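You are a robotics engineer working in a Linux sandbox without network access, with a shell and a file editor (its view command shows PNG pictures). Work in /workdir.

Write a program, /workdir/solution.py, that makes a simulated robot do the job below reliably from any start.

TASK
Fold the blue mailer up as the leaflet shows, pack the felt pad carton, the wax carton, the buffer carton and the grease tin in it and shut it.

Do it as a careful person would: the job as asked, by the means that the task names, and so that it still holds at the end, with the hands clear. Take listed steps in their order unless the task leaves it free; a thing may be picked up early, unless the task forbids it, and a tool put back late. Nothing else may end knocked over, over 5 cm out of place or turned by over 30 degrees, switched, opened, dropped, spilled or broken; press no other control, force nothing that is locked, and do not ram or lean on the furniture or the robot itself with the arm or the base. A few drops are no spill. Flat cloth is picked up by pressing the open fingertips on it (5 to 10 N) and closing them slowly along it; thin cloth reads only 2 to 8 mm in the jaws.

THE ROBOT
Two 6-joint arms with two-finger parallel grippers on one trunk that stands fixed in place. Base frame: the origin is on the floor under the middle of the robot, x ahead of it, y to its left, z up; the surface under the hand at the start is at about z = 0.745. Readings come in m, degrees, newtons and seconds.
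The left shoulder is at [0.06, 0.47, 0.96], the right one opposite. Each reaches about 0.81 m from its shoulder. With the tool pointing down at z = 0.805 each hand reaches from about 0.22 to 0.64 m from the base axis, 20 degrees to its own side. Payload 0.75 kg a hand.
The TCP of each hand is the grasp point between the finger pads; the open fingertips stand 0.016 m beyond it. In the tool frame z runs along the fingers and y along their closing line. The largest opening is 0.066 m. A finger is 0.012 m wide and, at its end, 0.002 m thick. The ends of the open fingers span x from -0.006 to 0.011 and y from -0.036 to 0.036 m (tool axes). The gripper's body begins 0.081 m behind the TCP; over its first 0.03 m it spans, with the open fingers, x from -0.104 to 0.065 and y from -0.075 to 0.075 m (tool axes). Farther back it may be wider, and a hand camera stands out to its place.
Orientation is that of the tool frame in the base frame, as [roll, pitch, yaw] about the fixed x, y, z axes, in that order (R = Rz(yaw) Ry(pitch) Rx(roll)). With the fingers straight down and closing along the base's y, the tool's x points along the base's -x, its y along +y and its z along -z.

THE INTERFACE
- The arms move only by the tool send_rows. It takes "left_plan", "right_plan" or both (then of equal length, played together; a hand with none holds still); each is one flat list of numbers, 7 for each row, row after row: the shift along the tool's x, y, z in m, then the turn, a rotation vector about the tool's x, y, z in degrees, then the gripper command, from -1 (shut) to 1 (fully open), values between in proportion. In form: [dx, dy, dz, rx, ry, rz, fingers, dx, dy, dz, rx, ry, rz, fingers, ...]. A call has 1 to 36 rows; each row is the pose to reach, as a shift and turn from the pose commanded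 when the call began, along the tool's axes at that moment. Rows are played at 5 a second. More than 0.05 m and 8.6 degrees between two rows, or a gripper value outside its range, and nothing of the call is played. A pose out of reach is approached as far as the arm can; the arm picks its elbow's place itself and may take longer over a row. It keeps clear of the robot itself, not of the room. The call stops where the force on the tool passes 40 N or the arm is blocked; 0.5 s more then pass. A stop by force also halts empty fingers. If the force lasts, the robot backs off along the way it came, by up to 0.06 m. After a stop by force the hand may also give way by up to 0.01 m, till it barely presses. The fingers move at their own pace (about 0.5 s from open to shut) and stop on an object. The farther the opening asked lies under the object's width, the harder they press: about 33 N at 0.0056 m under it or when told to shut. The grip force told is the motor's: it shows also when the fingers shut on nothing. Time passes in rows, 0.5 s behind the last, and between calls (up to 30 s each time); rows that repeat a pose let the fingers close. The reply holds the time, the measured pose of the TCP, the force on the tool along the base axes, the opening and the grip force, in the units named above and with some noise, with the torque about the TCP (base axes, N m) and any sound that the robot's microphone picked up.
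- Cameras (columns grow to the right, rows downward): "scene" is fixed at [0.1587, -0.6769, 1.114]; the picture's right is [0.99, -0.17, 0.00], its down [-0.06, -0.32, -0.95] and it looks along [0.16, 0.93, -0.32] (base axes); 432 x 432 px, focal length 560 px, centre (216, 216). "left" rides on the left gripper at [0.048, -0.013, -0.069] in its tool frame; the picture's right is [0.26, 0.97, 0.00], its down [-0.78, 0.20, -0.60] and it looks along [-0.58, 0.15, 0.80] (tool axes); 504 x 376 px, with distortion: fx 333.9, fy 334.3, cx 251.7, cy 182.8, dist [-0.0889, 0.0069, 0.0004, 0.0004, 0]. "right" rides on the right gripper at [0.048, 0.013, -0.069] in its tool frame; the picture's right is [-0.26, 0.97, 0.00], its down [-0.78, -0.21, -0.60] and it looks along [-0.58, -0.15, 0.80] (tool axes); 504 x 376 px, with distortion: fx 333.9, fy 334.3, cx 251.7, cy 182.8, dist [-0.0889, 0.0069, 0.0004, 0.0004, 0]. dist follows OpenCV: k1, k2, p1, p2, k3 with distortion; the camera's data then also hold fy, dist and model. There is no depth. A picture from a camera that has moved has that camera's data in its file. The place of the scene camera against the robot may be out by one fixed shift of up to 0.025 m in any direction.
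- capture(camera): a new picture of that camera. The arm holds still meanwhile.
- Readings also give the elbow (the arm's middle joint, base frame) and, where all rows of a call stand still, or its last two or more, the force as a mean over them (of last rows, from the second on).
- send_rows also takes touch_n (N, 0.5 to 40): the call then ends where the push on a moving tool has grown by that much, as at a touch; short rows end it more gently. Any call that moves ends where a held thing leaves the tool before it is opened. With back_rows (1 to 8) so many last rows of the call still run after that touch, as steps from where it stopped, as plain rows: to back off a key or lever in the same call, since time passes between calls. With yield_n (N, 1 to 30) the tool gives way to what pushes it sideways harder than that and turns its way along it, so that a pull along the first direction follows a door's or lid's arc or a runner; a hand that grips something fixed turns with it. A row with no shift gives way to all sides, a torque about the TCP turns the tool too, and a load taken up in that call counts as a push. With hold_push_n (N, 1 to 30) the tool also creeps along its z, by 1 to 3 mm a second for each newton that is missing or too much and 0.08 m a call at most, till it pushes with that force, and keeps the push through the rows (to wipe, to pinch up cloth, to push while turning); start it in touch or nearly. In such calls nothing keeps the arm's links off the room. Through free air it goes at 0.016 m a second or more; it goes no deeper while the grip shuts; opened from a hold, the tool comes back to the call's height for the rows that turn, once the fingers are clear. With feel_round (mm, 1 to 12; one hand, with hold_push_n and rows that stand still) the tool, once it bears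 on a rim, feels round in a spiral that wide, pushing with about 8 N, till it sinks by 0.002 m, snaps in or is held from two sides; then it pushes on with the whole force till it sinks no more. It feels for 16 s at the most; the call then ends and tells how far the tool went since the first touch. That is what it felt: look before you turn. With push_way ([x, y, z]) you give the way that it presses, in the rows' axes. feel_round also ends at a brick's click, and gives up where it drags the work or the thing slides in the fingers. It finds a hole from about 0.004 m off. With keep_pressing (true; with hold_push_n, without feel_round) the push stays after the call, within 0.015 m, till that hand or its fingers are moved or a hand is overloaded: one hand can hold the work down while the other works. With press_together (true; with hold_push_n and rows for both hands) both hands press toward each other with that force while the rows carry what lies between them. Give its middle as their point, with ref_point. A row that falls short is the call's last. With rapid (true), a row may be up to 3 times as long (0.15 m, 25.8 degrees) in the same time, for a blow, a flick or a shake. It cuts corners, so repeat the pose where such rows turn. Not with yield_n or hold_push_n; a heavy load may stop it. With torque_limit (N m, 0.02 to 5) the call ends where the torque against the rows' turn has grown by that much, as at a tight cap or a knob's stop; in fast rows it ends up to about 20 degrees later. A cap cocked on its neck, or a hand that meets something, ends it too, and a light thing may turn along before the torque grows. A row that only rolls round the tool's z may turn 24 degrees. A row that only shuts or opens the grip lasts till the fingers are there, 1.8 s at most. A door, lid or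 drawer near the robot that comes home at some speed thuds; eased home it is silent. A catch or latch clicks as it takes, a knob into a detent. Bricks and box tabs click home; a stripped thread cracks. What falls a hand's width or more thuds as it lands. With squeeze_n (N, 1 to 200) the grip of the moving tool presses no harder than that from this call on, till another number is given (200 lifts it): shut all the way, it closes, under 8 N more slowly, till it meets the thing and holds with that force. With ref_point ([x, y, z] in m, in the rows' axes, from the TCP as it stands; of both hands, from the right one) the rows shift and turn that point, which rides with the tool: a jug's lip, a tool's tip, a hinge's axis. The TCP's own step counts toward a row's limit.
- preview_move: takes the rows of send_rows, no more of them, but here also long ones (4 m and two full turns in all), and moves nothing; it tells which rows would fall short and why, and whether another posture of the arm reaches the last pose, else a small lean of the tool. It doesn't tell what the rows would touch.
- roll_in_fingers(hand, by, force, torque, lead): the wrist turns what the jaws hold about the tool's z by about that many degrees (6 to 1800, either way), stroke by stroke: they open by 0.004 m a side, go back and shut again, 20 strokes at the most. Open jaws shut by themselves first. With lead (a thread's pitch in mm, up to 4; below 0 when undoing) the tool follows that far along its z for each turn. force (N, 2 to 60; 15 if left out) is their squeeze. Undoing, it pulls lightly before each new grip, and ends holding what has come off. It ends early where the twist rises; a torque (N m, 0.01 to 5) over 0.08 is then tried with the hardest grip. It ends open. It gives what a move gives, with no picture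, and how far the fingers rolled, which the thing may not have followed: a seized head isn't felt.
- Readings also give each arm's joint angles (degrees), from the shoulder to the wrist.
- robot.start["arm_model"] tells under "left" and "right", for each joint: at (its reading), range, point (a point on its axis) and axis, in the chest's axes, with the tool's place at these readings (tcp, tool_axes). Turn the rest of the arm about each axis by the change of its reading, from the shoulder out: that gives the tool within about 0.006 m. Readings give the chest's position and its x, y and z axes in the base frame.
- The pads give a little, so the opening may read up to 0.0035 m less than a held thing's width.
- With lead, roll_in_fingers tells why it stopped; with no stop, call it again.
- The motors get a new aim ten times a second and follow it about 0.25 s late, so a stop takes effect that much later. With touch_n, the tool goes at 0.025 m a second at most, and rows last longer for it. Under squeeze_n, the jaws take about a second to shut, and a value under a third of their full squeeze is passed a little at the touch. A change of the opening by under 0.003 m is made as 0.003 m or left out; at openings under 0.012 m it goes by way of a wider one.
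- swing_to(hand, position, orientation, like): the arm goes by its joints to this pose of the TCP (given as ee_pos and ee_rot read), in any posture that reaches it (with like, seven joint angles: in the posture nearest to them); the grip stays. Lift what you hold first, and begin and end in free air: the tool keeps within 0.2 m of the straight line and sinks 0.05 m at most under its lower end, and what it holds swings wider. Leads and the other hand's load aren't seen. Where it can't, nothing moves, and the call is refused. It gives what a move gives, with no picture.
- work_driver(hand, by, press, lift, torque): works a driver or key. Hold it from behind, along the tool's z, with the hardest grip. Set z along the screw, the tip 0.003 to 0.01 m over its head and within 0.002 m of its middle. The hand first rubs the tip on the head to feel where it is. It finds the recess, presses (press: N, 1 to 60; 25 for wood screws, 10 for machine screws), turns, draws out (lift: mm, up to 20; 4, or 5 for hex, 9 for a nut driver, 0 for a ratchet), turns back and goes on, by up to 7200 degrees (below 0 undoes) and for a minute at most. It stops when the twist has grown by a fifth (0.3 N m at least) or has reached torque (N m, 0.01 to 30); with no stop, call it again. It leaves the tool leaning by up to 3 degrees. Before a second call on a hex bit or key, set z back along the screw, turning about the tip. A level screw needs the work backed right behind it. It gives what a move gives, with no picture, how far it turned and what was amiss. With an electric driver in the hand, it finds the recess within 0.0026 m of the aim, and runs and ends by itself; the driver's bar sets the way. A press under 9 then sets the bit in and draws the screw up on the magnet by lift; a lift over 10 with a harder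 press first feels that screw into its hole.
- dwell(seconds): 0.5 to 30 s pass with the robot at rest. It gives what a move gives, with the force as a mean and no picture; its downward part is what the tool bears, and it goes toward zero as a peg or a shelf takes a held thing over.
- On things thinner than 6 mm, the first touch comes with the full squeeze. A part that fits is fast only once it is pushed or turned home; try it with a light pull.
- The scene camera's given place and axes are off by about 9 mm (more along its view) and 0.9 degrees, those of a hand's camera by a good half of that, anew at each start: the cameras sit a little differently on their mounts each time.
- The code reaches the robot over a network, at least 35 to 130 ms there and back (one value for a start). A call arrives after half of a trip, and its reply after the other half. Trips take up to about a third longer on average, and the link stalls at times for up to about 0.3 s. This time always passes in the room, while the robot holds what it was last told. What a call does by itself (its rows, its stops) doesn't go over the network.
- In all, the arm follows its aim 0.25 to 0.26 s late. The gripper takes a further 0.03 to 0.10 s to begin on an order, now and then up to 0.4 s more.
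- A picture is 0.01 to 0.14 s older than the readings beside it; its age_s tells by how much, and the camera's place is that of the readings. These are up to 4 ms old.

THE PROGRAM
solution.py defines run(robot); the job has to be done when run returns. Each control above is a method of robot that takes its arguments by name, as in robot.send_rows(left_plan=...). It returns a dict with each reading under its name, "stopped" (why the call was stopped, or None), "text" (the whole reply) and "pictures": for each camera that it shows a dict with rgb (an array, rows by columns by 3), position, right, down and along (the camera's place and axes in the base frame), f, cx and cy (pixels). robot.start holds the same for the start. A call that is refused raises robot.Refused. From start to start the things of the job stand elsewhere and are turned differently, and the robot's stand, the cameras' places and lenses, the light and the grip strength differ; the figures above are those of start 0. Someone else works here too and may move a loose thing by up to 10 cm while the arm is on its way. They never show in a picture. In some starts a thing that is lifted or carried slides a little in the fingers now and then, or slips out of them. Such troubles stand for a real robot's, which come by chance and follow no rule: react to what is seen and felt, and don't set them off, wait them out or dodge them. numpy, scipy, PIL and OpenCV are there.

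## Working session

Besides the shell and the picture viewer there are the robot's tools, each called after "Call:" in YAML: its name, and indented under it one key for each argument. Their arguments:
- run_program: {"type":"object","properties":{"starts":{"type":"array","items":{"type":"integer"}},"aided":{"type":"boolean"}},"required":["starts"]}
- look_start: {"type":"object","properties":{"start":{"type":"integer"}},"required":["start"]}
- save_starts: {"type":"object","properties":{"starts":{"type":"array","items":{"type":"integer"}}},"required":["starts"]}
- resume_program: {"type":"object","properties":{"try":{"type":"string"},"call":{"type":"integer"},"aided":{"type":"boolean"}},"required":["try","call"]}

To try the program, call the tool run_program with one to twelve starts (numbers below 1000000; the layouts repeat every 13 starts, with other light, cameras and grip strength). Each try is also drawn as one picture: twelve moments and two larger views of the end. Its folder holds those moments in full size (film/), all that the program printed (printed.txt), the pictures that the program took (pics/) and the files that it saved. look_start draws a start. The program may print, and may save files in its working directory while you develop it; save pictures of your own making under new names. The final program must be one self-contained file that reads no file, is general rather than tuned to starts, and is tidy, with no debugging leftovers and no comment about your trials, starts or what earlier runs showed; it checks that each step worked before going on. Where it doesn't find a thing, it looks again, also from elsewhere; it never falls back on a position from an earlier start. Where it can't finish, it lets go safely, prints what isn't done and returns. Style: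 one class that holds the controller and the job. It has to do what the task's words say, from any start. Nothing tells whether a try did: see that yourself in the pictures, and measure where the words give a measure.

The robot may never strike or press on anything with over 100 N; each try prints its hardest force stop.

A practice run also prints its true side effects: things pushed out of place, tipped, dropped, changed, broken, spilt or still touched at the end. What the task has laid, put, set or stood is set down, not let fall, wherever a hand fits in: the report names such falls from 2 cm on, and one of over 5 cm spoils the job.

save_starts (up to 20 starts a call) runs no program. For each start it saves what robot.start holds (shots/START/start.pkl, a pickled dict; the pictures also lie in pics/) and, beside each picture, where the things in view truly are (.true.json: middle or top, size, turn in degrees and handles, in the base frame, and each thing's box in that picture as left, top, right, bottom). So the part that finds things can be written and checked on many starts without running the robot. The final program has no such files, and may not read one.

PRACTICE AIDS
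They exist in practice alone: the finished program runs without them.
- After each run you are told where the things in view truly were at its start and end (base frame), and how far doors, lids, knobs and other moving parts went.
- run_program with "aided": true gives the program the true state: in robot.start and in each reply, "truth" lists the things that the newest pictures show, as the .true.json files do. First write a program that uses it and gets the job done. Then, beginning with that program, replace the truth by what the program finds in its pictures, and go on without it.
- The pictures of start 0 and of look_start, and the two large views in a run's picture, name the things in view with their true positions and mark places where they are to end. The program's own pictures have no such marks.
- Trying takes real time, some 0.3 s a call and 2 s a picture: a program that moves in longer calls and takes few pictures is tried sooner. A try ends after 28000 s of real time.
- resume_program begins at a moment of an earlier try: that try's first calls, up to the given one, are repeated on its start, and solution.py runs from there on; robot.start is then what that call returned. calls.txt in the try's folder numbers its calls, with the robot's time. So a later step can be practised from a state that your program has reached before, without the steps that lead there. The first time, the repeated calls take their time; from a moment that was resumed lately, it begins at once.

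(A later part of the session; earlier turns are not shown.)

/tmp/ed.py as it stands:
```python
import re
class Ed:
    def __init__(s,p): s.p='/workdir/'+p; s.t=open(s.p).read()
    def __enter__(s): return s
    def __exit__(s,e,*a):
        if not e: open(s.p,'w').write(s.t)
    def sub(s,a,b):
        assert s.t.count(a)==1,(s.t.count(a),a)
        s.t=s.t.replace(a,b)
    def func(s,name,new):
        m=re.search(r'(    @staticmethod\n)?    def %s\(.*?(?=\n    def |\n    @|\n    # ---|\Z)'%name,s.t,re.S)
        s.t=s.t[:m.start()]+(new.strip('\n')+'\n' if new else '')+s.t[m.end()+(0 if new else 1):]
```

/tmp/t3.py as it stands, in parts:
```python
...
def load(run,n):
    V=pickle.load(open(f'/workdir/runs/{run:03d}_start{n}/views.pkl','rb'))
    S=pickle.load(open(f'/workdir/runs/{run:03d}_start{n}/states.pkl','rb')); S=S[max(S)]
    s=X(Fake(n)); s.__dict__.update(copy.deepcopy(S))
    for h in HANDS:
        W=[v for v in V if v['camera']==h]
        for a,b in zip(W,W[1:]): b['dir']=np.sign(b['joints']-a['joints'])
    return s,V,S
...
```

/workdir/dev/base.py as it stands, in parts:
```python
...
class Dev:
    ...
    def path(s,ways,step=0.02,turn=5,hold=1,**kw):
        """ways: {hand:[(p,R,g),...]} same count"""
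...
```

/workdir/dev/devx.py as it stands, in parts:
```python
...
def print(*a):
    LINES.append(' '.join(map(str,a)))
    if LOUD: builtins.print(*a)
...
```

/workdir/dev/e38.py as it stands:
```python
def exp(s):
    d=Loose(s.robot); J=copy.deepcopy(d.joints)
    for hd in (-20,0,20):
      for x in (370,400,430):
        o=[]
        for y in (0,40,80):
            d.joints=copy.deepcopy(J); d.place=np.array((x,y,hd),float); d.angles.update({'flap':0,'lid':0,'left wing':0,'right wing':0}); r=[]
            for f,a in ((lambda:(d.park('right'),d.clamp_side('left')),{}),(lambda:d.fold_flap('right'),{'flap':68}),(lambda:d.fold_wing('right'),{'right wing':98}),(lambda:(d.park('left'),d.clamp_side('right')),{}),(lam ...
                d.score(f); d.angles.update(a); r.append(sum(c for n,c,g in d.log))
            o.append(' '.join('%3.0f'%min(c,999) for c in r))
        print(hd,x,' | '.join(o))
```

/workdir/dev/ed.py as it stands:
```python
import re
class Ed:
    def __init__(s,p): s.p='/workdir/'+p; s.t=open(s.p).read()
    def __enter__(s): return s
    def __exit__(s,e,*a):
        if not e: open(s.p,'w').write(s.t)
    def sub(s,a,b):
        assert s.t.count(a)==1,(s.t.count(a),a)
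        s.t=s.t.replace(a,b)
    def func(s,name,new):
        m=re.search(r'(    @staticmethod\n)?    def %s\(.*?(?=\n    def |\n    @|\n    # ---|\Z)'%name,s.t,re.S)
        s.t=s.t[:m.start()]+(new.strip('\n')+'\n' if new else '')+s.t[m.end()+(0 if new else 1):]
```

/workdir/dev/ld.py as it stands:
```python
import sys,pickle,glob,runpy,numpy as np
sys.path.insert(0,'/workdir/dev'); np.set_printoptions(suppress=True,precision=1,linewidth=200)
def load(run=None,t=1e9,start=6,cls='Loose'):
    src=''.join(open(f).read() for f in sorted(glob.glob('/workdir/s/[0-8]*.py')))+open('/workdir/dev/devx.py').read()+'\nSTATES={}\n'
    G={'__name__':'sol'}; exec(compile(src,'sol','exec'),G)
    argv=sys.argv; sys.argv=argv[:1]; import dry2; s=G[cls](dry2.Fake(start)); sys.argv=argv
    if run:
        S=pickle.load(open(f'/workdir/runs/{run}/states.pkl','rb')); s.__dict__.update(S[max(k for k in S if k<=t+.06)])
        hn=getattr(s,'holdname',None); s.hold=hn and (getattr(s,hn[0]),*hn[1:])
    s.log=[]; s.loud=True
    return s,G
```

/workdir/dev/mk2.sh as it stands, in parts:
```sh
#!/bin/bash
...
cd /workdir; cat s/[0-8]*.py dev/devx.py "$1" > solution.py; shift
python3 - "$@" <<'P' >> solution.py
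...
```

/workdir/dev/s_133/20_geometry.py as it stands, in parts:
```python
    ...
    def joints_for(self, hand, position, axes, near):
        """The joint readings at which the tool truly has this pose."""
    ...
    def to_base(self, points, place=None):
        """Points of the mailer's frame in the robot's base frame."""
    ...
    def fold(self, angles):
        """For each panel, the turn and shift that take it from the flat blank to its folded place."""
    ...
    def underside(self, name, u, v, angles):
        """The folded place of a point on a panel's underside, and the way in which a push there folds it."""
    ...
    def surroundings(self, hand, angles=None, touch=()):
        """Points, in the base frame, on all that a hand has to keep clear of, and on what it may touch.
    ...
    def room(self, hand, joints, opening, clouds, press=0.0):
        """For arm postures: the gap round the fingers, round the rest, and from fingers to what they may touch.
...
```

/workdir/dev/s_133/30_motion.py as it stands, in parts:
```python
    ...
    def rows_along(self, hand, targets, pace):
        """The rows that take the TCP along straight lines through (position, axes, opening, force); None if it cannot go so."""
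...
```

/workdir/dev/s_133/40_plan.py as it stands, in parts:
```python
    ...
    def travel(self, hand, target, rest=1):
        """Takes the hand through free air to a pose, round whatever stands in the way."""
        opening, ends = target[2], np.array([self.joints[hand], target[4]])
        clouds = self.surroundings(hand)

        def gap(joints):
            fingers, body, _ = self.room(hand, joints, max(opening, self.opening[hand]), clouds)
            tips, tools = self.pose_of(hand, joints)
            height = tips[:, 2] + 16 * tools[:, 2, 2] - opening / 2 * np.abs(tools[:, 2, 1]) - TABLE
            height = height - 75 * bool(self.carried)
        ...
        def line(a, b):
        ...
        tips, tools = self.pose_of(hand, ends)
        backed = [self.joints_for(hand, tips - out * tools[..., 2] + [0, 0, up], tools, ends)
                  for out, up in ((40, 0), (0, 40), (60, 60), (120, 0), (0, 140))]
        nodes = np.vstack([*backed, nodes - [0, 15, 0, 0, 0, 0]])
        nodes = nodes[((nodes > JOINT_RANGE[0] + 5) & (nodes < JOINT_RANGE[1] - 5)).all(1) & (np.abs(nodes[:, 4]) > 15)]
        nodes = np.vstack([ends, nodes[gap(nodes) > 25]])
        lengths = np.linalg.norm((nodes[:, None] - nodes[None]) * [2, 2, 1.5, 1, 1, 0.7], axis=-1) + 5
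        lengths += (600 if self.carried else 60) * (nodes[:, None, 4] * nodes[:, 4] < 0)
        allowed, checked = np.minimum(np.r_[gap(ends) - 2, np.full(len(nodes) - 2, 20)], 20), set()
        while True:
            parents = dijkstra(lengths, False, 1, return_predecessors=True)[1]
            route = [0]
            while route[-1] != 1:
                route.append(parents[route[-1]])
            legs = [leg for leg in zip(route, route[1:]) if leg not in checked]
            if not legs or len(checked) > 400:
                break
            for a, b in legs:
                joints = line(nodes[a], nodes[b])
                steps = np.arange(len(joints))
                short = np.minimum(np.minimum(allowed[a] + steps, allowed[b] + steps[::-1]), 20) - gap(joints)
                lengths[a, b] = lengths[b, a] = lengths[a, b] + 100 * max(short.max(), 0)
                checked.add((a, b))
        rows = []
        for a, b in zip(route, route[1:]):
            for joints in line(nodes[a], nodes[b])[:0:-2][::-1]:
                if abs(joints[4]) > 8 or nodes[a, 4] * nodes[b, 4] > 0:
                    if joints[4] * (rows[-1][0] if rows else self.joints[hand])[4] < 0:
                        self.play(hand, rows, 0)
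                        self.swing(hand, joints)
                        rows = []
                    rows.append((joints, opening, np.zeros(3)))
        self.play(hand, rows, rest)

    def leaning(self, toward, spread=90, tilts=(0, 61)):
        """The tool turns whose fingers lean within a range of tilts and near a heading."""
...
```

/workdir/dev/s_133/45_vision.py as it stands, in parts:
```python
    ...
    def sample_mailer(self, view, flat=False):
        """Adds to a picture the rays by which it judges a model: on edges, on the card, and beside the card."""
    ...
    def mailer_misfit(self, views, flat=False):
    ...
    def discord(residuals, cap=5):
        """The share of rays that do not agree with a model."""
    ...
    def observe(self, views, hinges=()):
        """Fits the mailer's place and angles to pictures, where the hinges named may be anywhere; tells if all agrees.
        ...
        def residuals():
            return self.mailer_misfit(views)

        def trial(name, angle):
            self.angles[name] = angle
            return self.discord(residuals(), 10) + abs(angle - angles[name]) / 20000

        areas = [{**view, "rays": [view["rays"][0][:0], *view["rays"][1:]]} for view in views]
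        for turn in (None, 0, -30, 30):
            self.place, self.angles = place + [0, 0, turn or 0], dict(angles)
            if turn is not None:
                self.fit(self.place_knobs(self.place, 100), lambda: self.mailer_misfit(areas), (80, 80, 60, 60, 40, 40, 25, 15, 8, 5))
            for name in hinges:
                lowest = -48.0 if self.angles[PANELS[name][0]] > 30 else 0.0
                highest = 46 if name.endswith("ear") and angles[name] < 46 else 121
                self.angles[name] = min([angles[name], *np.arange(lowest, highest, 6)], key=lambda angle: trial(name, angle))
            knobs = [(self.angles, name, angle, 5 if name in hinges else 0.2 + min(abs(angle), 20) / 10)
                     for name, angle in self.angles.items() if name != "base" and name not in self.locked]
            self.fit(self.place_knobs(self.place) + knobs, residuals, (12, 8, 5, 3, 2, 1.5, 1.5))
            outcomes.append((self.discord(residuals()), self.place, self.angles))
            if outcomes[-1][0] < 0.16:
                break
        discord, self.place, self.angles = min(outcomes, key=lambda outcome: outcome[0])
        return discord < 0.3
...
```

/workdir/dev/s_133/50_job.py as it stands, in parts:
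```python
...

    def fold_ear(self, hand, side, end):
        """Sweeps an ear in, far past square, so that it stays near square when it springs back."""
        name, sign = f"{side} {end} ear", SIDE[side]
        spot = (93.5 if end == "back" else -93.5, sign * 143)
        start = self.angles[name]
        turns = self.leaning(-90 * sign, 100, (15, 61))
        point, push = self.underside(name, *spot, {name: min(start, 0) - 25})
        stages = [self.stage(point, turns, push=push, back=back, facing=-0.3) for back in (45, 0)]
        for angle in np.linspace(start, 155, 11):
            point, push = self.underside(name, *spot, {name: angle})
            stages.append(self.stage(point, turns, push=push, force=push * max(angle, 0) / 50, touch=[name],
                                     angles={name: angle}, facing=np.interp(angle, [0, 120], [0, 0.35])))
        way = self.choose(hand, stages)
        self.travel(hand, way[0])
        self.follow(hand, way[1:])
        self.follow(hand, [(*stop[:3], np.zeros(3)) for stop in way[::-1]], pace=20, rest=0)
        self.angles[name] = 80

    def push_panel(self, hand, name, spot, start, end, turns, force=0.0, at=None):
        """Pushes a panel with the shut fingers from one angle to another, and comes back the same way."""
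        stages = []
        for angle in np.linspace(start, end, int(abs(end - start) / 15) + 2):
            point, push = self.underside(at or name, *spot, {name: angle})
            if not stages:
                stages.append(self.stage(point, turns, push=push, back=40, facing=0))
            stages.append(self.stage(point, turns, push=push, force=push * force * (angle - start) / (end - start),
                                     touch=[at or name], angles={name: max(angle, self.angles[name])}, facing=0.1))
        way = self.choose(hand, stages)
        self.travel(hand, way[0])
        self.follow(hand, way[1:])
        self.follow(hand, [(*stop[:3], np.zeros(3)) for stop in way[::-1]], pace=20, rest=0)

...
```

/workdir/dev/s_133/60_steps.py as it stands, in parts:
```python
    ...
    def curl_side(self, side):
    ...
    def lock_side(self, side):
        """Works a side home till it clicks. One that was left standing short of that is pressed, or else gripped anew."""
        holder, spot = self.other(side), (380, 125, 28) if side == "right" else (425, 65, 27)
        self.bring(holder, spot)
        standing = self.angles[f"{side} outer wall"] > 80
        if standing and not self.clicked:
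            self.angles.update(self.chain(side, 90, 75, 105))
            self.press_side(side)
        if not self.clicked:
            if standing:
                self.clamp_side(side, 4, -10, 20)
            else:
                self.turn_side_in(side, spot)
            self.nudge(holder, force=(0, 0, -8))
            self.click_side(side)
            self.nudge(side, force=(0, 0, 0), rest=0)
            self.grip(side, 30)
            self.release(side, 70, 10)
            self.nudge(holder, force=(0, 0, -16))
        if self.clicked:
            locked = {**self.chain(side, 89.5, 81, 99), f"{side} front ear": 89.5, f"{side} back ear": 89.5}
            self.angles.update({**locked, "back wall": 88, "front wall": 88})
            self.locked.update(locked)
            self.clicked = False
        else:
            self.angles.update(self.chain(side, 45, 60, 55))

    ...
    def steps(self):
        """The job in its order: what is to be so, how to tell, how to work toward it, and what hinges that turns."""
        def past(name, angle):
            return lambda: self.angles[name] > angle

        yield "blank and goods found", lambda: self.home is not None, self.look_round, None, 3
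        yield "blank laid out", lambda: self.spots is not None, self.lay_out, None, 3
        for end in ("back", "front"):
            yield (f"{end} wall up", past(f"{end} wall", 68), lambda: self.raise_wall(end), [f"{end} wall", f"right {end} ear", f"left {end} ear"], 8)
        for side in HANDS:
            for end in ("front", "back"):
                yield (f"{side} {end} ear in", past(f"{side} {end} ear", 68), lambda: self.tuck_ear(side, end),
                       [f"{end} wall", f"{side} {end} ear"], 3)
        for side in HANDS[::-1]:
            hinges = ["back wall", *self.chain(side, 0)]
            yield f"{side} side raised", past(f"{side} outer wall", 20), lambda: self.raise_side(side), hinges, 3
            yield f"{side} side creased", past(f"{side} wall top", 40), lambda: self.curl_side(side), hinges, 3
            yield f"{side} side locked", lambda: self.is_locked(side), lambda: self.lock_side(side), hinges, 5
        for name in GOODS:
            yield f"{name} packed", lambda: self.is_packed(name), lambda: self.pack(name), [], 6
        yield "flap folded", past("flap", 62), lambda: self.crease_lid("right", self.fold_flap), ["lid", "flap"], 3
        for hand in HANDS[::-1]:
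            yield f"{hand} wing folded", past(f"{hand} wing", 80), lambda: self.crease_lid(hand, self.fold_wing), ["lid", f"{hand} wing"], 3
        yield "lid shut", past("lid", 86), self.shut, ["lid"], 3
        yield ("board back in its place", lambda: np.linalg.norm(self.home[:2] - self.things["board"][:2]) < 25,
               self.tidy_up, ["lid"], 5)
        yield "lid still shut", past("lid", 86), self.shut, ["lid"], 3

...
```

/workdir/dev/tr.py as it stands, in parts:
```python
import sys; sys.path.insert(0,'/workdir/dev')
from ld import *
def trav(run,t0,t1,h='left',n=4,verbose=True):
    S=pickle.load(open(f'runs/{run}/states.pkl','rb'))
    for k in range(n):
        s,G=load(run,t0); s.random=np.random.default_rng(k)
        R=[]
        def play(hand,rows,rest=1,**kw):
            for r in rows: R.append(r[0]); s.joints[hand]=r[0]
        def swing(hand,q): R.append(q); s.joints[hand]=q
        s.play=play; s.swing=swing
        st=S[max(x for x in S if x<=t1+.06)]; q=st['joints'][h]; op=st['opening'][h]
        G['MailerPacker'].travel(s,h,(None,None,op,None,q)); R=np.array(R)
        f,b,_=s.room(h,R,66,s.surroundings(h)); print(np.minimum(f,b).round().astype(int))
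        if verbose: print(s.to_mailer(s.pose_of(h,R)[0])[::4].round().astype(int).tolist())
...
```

```bash
cd /workdir; cat > /tmp/e.py <<'E'
import sys; sys.path.insert(0,'dev')
from ed import Ed
with Ed('s/40_plan.py') as e:
    e.sub('''        allowed, checked = np.minimum(np.r_[gap(ends) - 2, np.full(len(nodes) - 2, 20)], 20), set()
        while True:
''','''        allowed, checked, routes = np.r_[gap(ends) - 2, np.full(len(nodes) - 2, 45)], set(), []
        while len(checked) < 200:
''')
    e.sub('''            if not legs or len(checked) > 400:
                break
            for a, b in legs:
                joints = line(nodes[a], nodes[b])
                steps = np.arange(len(joints))
                short = np.minimum(np.minimum(allowed[a] + steps, allowed[b] + steps[::-1]), 20) - gap(joints)
                lengths[a, b] = lengths[b, a] = lengths[a, b] + 100 * max(short.max(), 0)
                checked.add((a, b))
        rows = []
''','''            for a, b in legs:
                gaps = gap(line(nodes[a], nodes[b]))
                steps = np.arange(len(gaps))
                asked = np.minimum(allowed[a] + steps, allowed[b] + steps[::-1])
                needed, wished = (max((np.minimum(asked, most) - gaps).max(), 0) for most in (20, 45))
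                lengths[a, b] = lengths[b, a] = lengths[a, b] + 100 * needed + 4 * wished
                checked |= {(a, b), (b, a)}
            routes.append((lengths[route[:-1], route[1:]].sum(), route))
            if not legs:
                break
        route, rows = min(routes)[1], []
''')
    e.sub("while len(checked) < 200:","while len(checked) < 600:")
    e.sub('"""Takes the hand through free air to a pose, round whatever stands in the way."""','"""Takes the hand through free air to a pose, with a wide berth round whatever stands in the way."""')
with Ed('s/50_job.py') as e:
    e.sub('''        start = self.angles[name]
        turns = self.leaning(-90 * sign, 100, (15, 61))
        point, push = self.underside(name, *spot, {name: min(start, 0) - 25})
''','''        now, turns = self.angles[name], self.leaning(-90 * sign, 100, (15, 61))
        start = now - 15 if now > 68 else min(now, 0)
        point, push = self.underside(name, *spot, {name: start - 25})
''')
    e.sub("angles={name: angle}, facing=np.interp(angle, [0, 120], [0, 0.35])))","angles={name: max(angle, now)}, facing=np.interp(angle, [0, 120], [0, 0.35])))")
E
python3 /tmp/e.py; cat > /tmp/q.py <<'E'
import sys,time; sys.path.insert(0,'dev')
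from tr import *
t=time.time(); trav('133_start62',350.2,359.4,verbose=False); print(time.time()-t)
for run,t in (('133_start61',925.3),('133_start77',917.5),('133_start57',890.5)):
    s,G=load(run,t); print({k:round(v) for k,v in s.angles.items() if 'left' in k and abs(v)>3})
    s.fold_ear('left','left','back'); s.fold_ear('left','left','front')
E
python3 /tmp/q.py
```

```text
[84 87 91 98 98 98 97 84 71 65 80 64 64 68 84 60 55 33 29 28 30 30]
[83 83 98 98 98 93 81 63 63 66 58 29 26 32 33 29 27 28 27 29 31 30]
[77 72 89 98 98 94 83 49 49 41 35 33 36 39 36 28 25 22 25 29 30]
[78 78 95 98 98 98 98 86 54 54 50 44 41 38 46 39 30 30 27 28 30 30]
4.34954309463501
{'left front ear': 84, 'left back ear': 72}
choose l q5 -36 cost 44 gap 39 20 26 19 18 14 11 10 9 9 9 8 4 | -79/51/-116 -79/51/-101 -81/61/-99 -81/61/-99 lw:b[-39 -20 -76] 6 lw:f 12
choose l q5 -36 cost 9 gap 21 22 21 16 14 13 13 13 14 16 17 11 13 | -90/50/105 -90/50/105 -90/50/105 -101/51/101
{'left front ear': 85, 'left back ear': 75}
choose l q5 -35 cost 43 gap 38 21 25 19 18 14 11 10 9 9 9 8 4 | -79/51/-116 -79/51/-101 -81/61/-99 -81/61/-99 lw:b[-39 -20 -76] 6 lw:f 12
choose l q5 -35 cost 9 gap 21 22 21 16 14 13 13 13 14 16 17 11 13 | -90/50/105 -90/50/105 -90/50/105 -101/51/101
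{'left front ear': 87, 'left back ear': 72}
choose l q5 -39 cost 64 gap 20 18 25 21 18 13 9 8 6 7 6 7 4 | -79/51/79 -79/51/79 -90/60/75 -81/61/81 lw:b[ 39  22 -77] 6 lw:f 9
choose l q5 -39 cost 11 gap 17 21 19 15 13 12 12 13 14 15 17 11 7 | -90/50/105 -90/50/105 -90/50/105 -90/50/90 fw:f 8 lbe:f 23
```

```bash
cd /workdir; cat > /tmp/q.py <<'E'
import sys,time; sys.path.insert(0,'dev')
from tr import *
import ld
for run,t in (('133_start61',925.3),('133_start57',890.5)):
  for old in (1,0):
    s,G=load(run,t); s.loud=False
    if old:
        src=open('dev/s_133/50_job.py').read(); i=src.index('    def fold_ear'); j=src.index('    def push_panel'); exec('class O:\n'+src[i:j],G); f=G['O'].fold_ear
    else: f=G['MailerPacker'].fold_ear
    R=[]
    def follow(h,T,pace=12,rest=1):
        rows=s.rows_along(h,T,pace); R.append(np.array([r[0] for r in rows])); s.joints[h]=rows[-1][0]
    s.follow=follow; s.travel=lambda h,t,rest=1: s.joints.__setitem__(h,t[4])
    A=dict(s.angles); f(s,'left','left','back'); s.angles=A
    T,sh=s.fold(A)['left wing']; P=s.to_base(s.panel_points['left wing']@T.T+sh)
    fi,b,_=s.room('left',R[0],0,(P,np.zeros((0,3)))); print(run,old,np.minimum(fi,b).round().astype(int))
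E
python3 /tmp/q.py
```

```text
133_start61 1 [39 27 16 12  7  4  1  3  9 16 17 19 21 22 18 14 13 14 10 10 10  9  9  9  8  4]
133_start61 0 [32 27 23 18 21 27 24 22 19 21 22 18 13 17  9  9  9  8  4]
133_start57 1 [40 29 17 13  8  4  1 -1  6 15 16 18 20 20 17 14 10 10 11  7  7  6  6  7  7  3]
133_start57 0 [18 23 23 18 17 23 23 23 21 19 20 17 13 14 13  6  7  6  7  7  7  3]
```

```bash
cd /workdir; cat > dev/audit.py <<'E'
import sys,time,re; sys.path.insert(0,'/workdir/dev')
from tr import *
from scipy.spatial.transform import Rotation
def audit(run):
    T=open(f'runs/{run}/trace.txt').read(); st=[(int(i),float(t)) for i,t in re.findall(r'== (-?\d+) .*@(\d+)',T)]
    for i,t in st:
        if i<0 or i>20: continue
        s,G=load(run,t+.5); s.loud=False
        def note(hand,way,gaps,cost):
            fn=sys._getframe(3).f_code.co_name
            for k in range(len(way)-1):
                a,b=way[k],way[k+1]; sa,sb=s.stg[k],s.stg[k+1]
                if fn=='carry' and k==2: continue
                sh=np.linspace(0,1,9)[1:-1]; rv=Rotation.from_matrix(a[1].T@b[1]).as_rotvec()
                worst=(99,None)
                for x in sh:
                    p=a[0]+x*(b[0]-a[0]); R=a[1]@Rotation.from_rotvec(x*rv).as_matrix(); q=s.joints_for(hand,p,R,a[4])
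                    A={**s.angles,**(sa['angles'] or {})}; B={**s.angles,**(sb['angles'] or {})}; M={n:A[n]+x*(B[n]-A[n]) for n in A}
                    tc=None if sa['touch'] is None or sb['touch'] is None else [*sa['touch'],*sb['touch']]
                    f,bo,_=s.room(hand,q[None],a[2]+x*(b[2]-a[2]),s.surroundings(hand,M,tc)); g=min(f[0]+5,bo[0])
                    if g<worst[0]: worst=(g,(p,R,a[2]+x*(b[2]-a[2])),dict(angles=M,touch=tc or ()))
                if worst[0]<7 and worst[0]<min(gaps[k],gaps[k+1])-3: print(run,i,fn,hand,'leg',k,'%.0f %.0f %.0f'%(gaps[k],worst[0],gaps[k+1]),s.worst(hand,worst[1],worst[2]))
        s.note=note
        try:
            for j,step in enumerate(s.steps(),-2):
                if j==i and not step[1](): step[2]()
        except Exception as e: print(run,i,'ERR',repr(e)[:80])
for r in sys.argv[1:]: audit(r)
E
(for r in 133_start57 133_start63 133_start78 131_start41; do python3 dev/audit.py $r > /tmp/au_$r 2>&1 & done; wait); cat /tmp/au_*; nproc
```

```text
131_start41 0 ERR TypeError("'NoneType' object is not subscriptable")
133_start57 0 ERR TypeError("'NoneType' object is not subscriptable")
133_start63 0 ERR TypeError("'NoneType' object is not subscriptable")
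133_start78 0 ERR TypeError("'NoneType' object is not subscriptable")
2
```

```bash
cd /workdir; python3 - <<'E'
import re
t=open('dev/audit.py').read()
t=t.replace("s,G=load(run,t+.5)","s,G=load(run,t+(4 if i==0 else .5))").replace("                if j==i and not step[1](): step[2]()","                for _ in range(2 if i>1 else 4):\n                    if j==i and not step[1]():\n                        step[2]()\n                        if i<2: s.angles['left %s ear'%('back','front')[i]]=14*(not step[1]())")
t=t.replace("            for k in range(len(way)-1):","            if len(way)>1: seen.add(fn)\n            for k in range(len(way)-1):").replace("def audit(run):","seen=set()\ndef audit(run):").replace("worst[0]<7 and worst[0]<min(gaps[k],gaps[k+1])-3","worst[0]<9 and worst[0]<min(gaps[k],gaps[k+1])-2")+"print(sorted(seen))\n"
open('dev/audit.py','w').write(t)
E
(for r in 133_start57 133_start63; do python3 dev/audit.py $r > /tmp/au_$r 2>&1 & done; wait); cat /tmp/au_133_start57 /tmp/au_133_start63
```

```text
133_start57 0 ERR TypeError("'NoneType' object is not subscriptable")
133_start57 12 ERR KeyError('felt pad carton')
133_start57 13 ERR KeyError('wax carton')
133_start57 15 ERR KeyError('grease tin')
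['bend', 'carry', 'clamp', 'clamp_ear', 'clamp_side', 'crease_side', 'flatten', 'fold_ear', 'fold_wall', 'lift_side', 'pin_base', 'press_ridge', 'pry_ear', 'push_panel', 'roll_side', 'shut_lid', 'slide', 'turn_blank']
133_start63 0 ERR TypeError("'NoneType' object is not subscriptable")
133_start63 12 ERR KeyError('felt pad carton')
133_start63 13 ERR KeyError('wax carton')
133_start63 15 carry right leg 1 -16 -19 -2 flap:b[ -95    5 -116] -17 lid:b[ -95    1 -116] -17
['bend', 'carry', 'clamp', 'clamp_ear', 'clamp_side', 'crease_side', 'flatten', 'fold_ear', 'fold_wall', 'lift_side', 'pin_base', 'press_ridge', 'pry_ear', 'push_panel', 'roll_side', 'shut_lid', 'slide', 'turn_blank']
```

```bash
cd /workdir; cat dev/obs.py | cut -c1-260
```

```text
exec(open('/workdir/dev/vis.py').read())
def loadobs(run,n):
    return pickle.load(open(f'/workdir/runs/{run:03d}_start{n}/obs.pkl','rb'))
def setup(s,o):
    s.offset,s.mount,s.place,s.angles=copy.deepcopy((o['offset'],o['mount'],o['place'],o['angles']))
    return [s.sample_mailer({**v,'rgb':cv2.imdecode(v['rgb'],1).astype('f')}) for v in o['views']]
if __name__=='__main__':
    run,n=int(sys.argv[1]),int(sys.argv[2]); O=loadobs(run,n); s=Dev(Fake(n%13)); ims=[]
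    for i in eval(sys.argv[3]):
        o=O[i]; V=setup(s,o); s.place,s.angles=o['outplace'],o['out']
        if len(sys.argv)>4: V=setup(s,o); MailerPacker.observe(s,V,o['hinges']); print(s.place.round(),o['trueplace'],'%.2f'%s.discord(s.mailer_misfit(V)))
        ims+=[draw(s,v,s.mailer_faces(v),'%d %.2f'%(i,s.discord(s.mailer_misfit([v])))) for v in V]+[np.zeros((376,504,3),np.uint8)]*(3-len(V))
    sheet(ims,3,1)
```

```bash
cd /workdir; cat > /tmp/e.py <<'E'
import sys; sys.path.insert(0,'dev')
from ed import Ed
with Ed('s/45_vision.py') as e:
    e.sub('''        for turn in (None, 0, -30, 30):
            self.place, self.angles = place + [0, 0, turn or 0], dict(angles)
''','''        flat = {name: 0.0 for name in hinges if name.endswith(("wall top", "inner wall"))}
        for turn, guess in [(None, {})] + [(None, flat)] * bool(flat) + [(0, {}), (-30, {}), (30, {})]:
            self.place, self.angles = place + [0, 0, turn or 0], {**angles, **guess}
''')
    e.sub("self.angles[name] = min([angles[name], *np.arange","self.angles[name] = min([self.angles[name], *np.arange")
E
python3 /tmp/e.py; cat > /tmp/q.py <<'E'
import sys,time; sys.path.insert(0,'dev')
from tr import *
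import copy,cv2
for run in sys.argv[1:]:
    O=pickle.load(open(f'runs/{run}/obs.pkl','rb'))
    for i,o in enumerate(O):
        H=[h for h in o['hinges'] if 'wall top' in h]
        if not H: continue
        s,G=load(run,o['views'][0]['t']-.1); s.fake=False
        s.offset,s.mount,s.stand,s.place,s.angles=copy.deepcopy((o['offset'],o['mount'],o['stand'],o['place'],o['angles']))
        V=[s.sample_mailer({**v,'rgb':cv2.imdecode(v['rgb'],1).astype('f')}) for v in o['views']]
        G['MailerPacker'].observe(s,V,o['hinges']); d=s.discord(s.mailer_misfit(V))
        if max(abs(s.angles[h]-o['out'][h]) for h in o['hinges'])>3: print(run,i,'%.2f'%d,*['%s %.0f<-%.0f(%s)'%(G['ABBR'][h],s.angles[h],o['out'][h],o['true'].get(h)) for h in o['hinges']])
E
(python3 /tmp/q.py 133_start61 133_start57 133_start62 133_start78 131_start41 131_start52 > /tmp/o1 2>&1 & python3 /tmp/q.py 133_start77 133_start63 131_start51 131_start64 131_start65 131_start77 > /tmp/o2 2>&1; wait); cat /tmp/o1 /tmp/o2
```

```text
133_start61 38 0.09 bw 87<-87(87.9) row 90<-90(None) rwt 74<-81(80.0) riw 100<-99(100.3)
133_start61 45 0.30 low 44<-119(42.1) lwt -13<-73(5.8) liw 9<-4(1.4)
133_start61 49 0.26 bw 86<-86(87.9) low 6<-9(None) lwt 28<-25(-45.8) liw -6<--6(0.9)
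133_start61 53 0.38 low 28<-29(46.5) lwt 20<-25(-57.0) liw 4<--2(None)
133_start61 59 0.25 low 39<-7(49.5) lwt -10<-69(None) liw -5<-9(None)
133_start61 60 0.22 bw 86<-85(87.7) low 0<--1(None) lwt 85<-85(-83.1) liw 13<-16(-5.9)
133_start57 35 0.08 bw 91<-90(91.1) row 91<-90(None) rwt 84<-81(None) riw 101<-99(100.7)
133_start62 49 0.26 bw 67<-48(90.2) row 98<-90(89.7) rwt 87<-81(80.8) riw 2<-99(99.4)
133_start62 56 0.21 low 43<-44(43.8) lwt 64<-60(None) liw -2<-1(0.8)
133_start62 57 0.24 bw 78<-79(89.1) low 94<-90(89.6) lwt 15<-81(80.1) liw 96<-99(99.2)
133_start78 36 0.05 bw 88<-88(87.5) row 91<-90(None) rwt 74<-81(81.1) riw 99<-99(98.4)
131_start41 36 0.08 bw 91<-91(90.4) row 89<-90(None) rwt 66<-81(79.7) riw 101<-99(100.5)
133_start77 36 0.07 bw 86<-86(87.6) row 100<-90(None) rwt 83<-81(80.9) riw 101<-99(99.2)
133_start77 44 0.14 bw 86<-86(None) low 31<-6(None) lwt -2<-37(-2.7) liw -1<-2(-1.4)
133_start77 48 0.23 bw 89<-86(87.7) low 57<-36(None) lwt -20<-35(9.2) liw 4<--5(1.4)
133_start77 51 0.27 low 36<-29(45.9) lwt 28<-30(-0.5) liw -8<--7(None)
133_start77 52 0.20 bw 85<-85(None) low 62<-44(None) lwt -18<-30(None) liw 4<--8(0.2)
133_start77 56 0.14 bw 88<-86(None) low 23<-29(None) lwt 24<-12(-7.5) liw -15<--14(-1.4)
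133_start77 59 0.32 low 3<-25(44.9) lwt 102<-53(-66.5) liw 120<--15(-0.1)
133_start77 60 0.37 low 24<-23(44.9) lwt 30<-43(-66.5) liw -1<--14(-0.1)
133_start77 61 0.28 low 22<-21(44.9) lwt 68<-46(-66.5) liw -12<--12(None)
133_start77 62 0.29 bw 79<-79(88.8) low 95<-96(54.4) lwt 65<-59(-82.2) liw 54<-60(None)
133_start63 42 0.10 bw 88<-88(87.5) row 90<-90(None) rwt 72<-81(80.3) riw 102<-99(99.0)
131_start51 37 0.09 bw 88<-88(87.6) row 99<-90(None) rwt 83<-81(79.9) riw 101<-99(100.1)
131_start64 28 0.08 bw 60<-60(60.4) row 25<-25(25.0) rwt 60<-58(None) riw -1<-3(None)
131_start64 35 0.07 bw 86<-87(87.4) row 90<-90(None) rwt 71<-81(80.3) riw 33<-99(99.9)
131_start65 36 0.05 bw 87<-87(87.4) row 90<-90(89.7) rwt 68<-81(80.9) riw 101<-99(99.4)
131_start77 37 0.08 bw 89<-89(89.8) row 100<-90(None) rwt 82<-81(81.1) riw 100<-99(99.1)
```

```bash
cd /workdir; cat > /tmp/e.py <<'E'
import sys; sys.path.insert(0,'dev')
from ed import Ed
with Ed('s/60_steps.py') as e:
    e.sub('''        standing = self.angles[f"{side} outer wall"] > 80
''','''        standing = self.angles[f"{side} outer wall"] > 80
        if self.angles[f"{side} wall top"] < 35 and not standing and not self.clicked:
            self.curl_side(side)
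            return
''')
    e.sub("lambda: self.lock_side(side), hinges, 5","lambda: self.lock_side(side), hinges, 6")
E
python3 /tmp/e.py; cat dev/j.sh; time START=6 N=2 dev/j.sh 21
```

```text
#!/bin/bash
# j.sh LAST [RUN [CALL]] : job build up to step LAST; PRE = python lines run before the job; NODRY skips the dry run
cd /workdir; (sed "s/    s.job(None,LAST)/    ${PRE:-pass}; s.job(${FIRST:-None},$1)/" dev/ej.py) > /tmp/ej.py; dev/mk2.sh /tmp/ej.py "${@:2}" > /tmp/o.txt; tail -${N:-1} /tmp/o.txt | cut -c1-190
DONE @0
dry ok: robot 1151 s, cpu 32.7 s, max rotvec step 8.0
real	0m32.962s
user	0m48.364s
sys	0m1.917s
```

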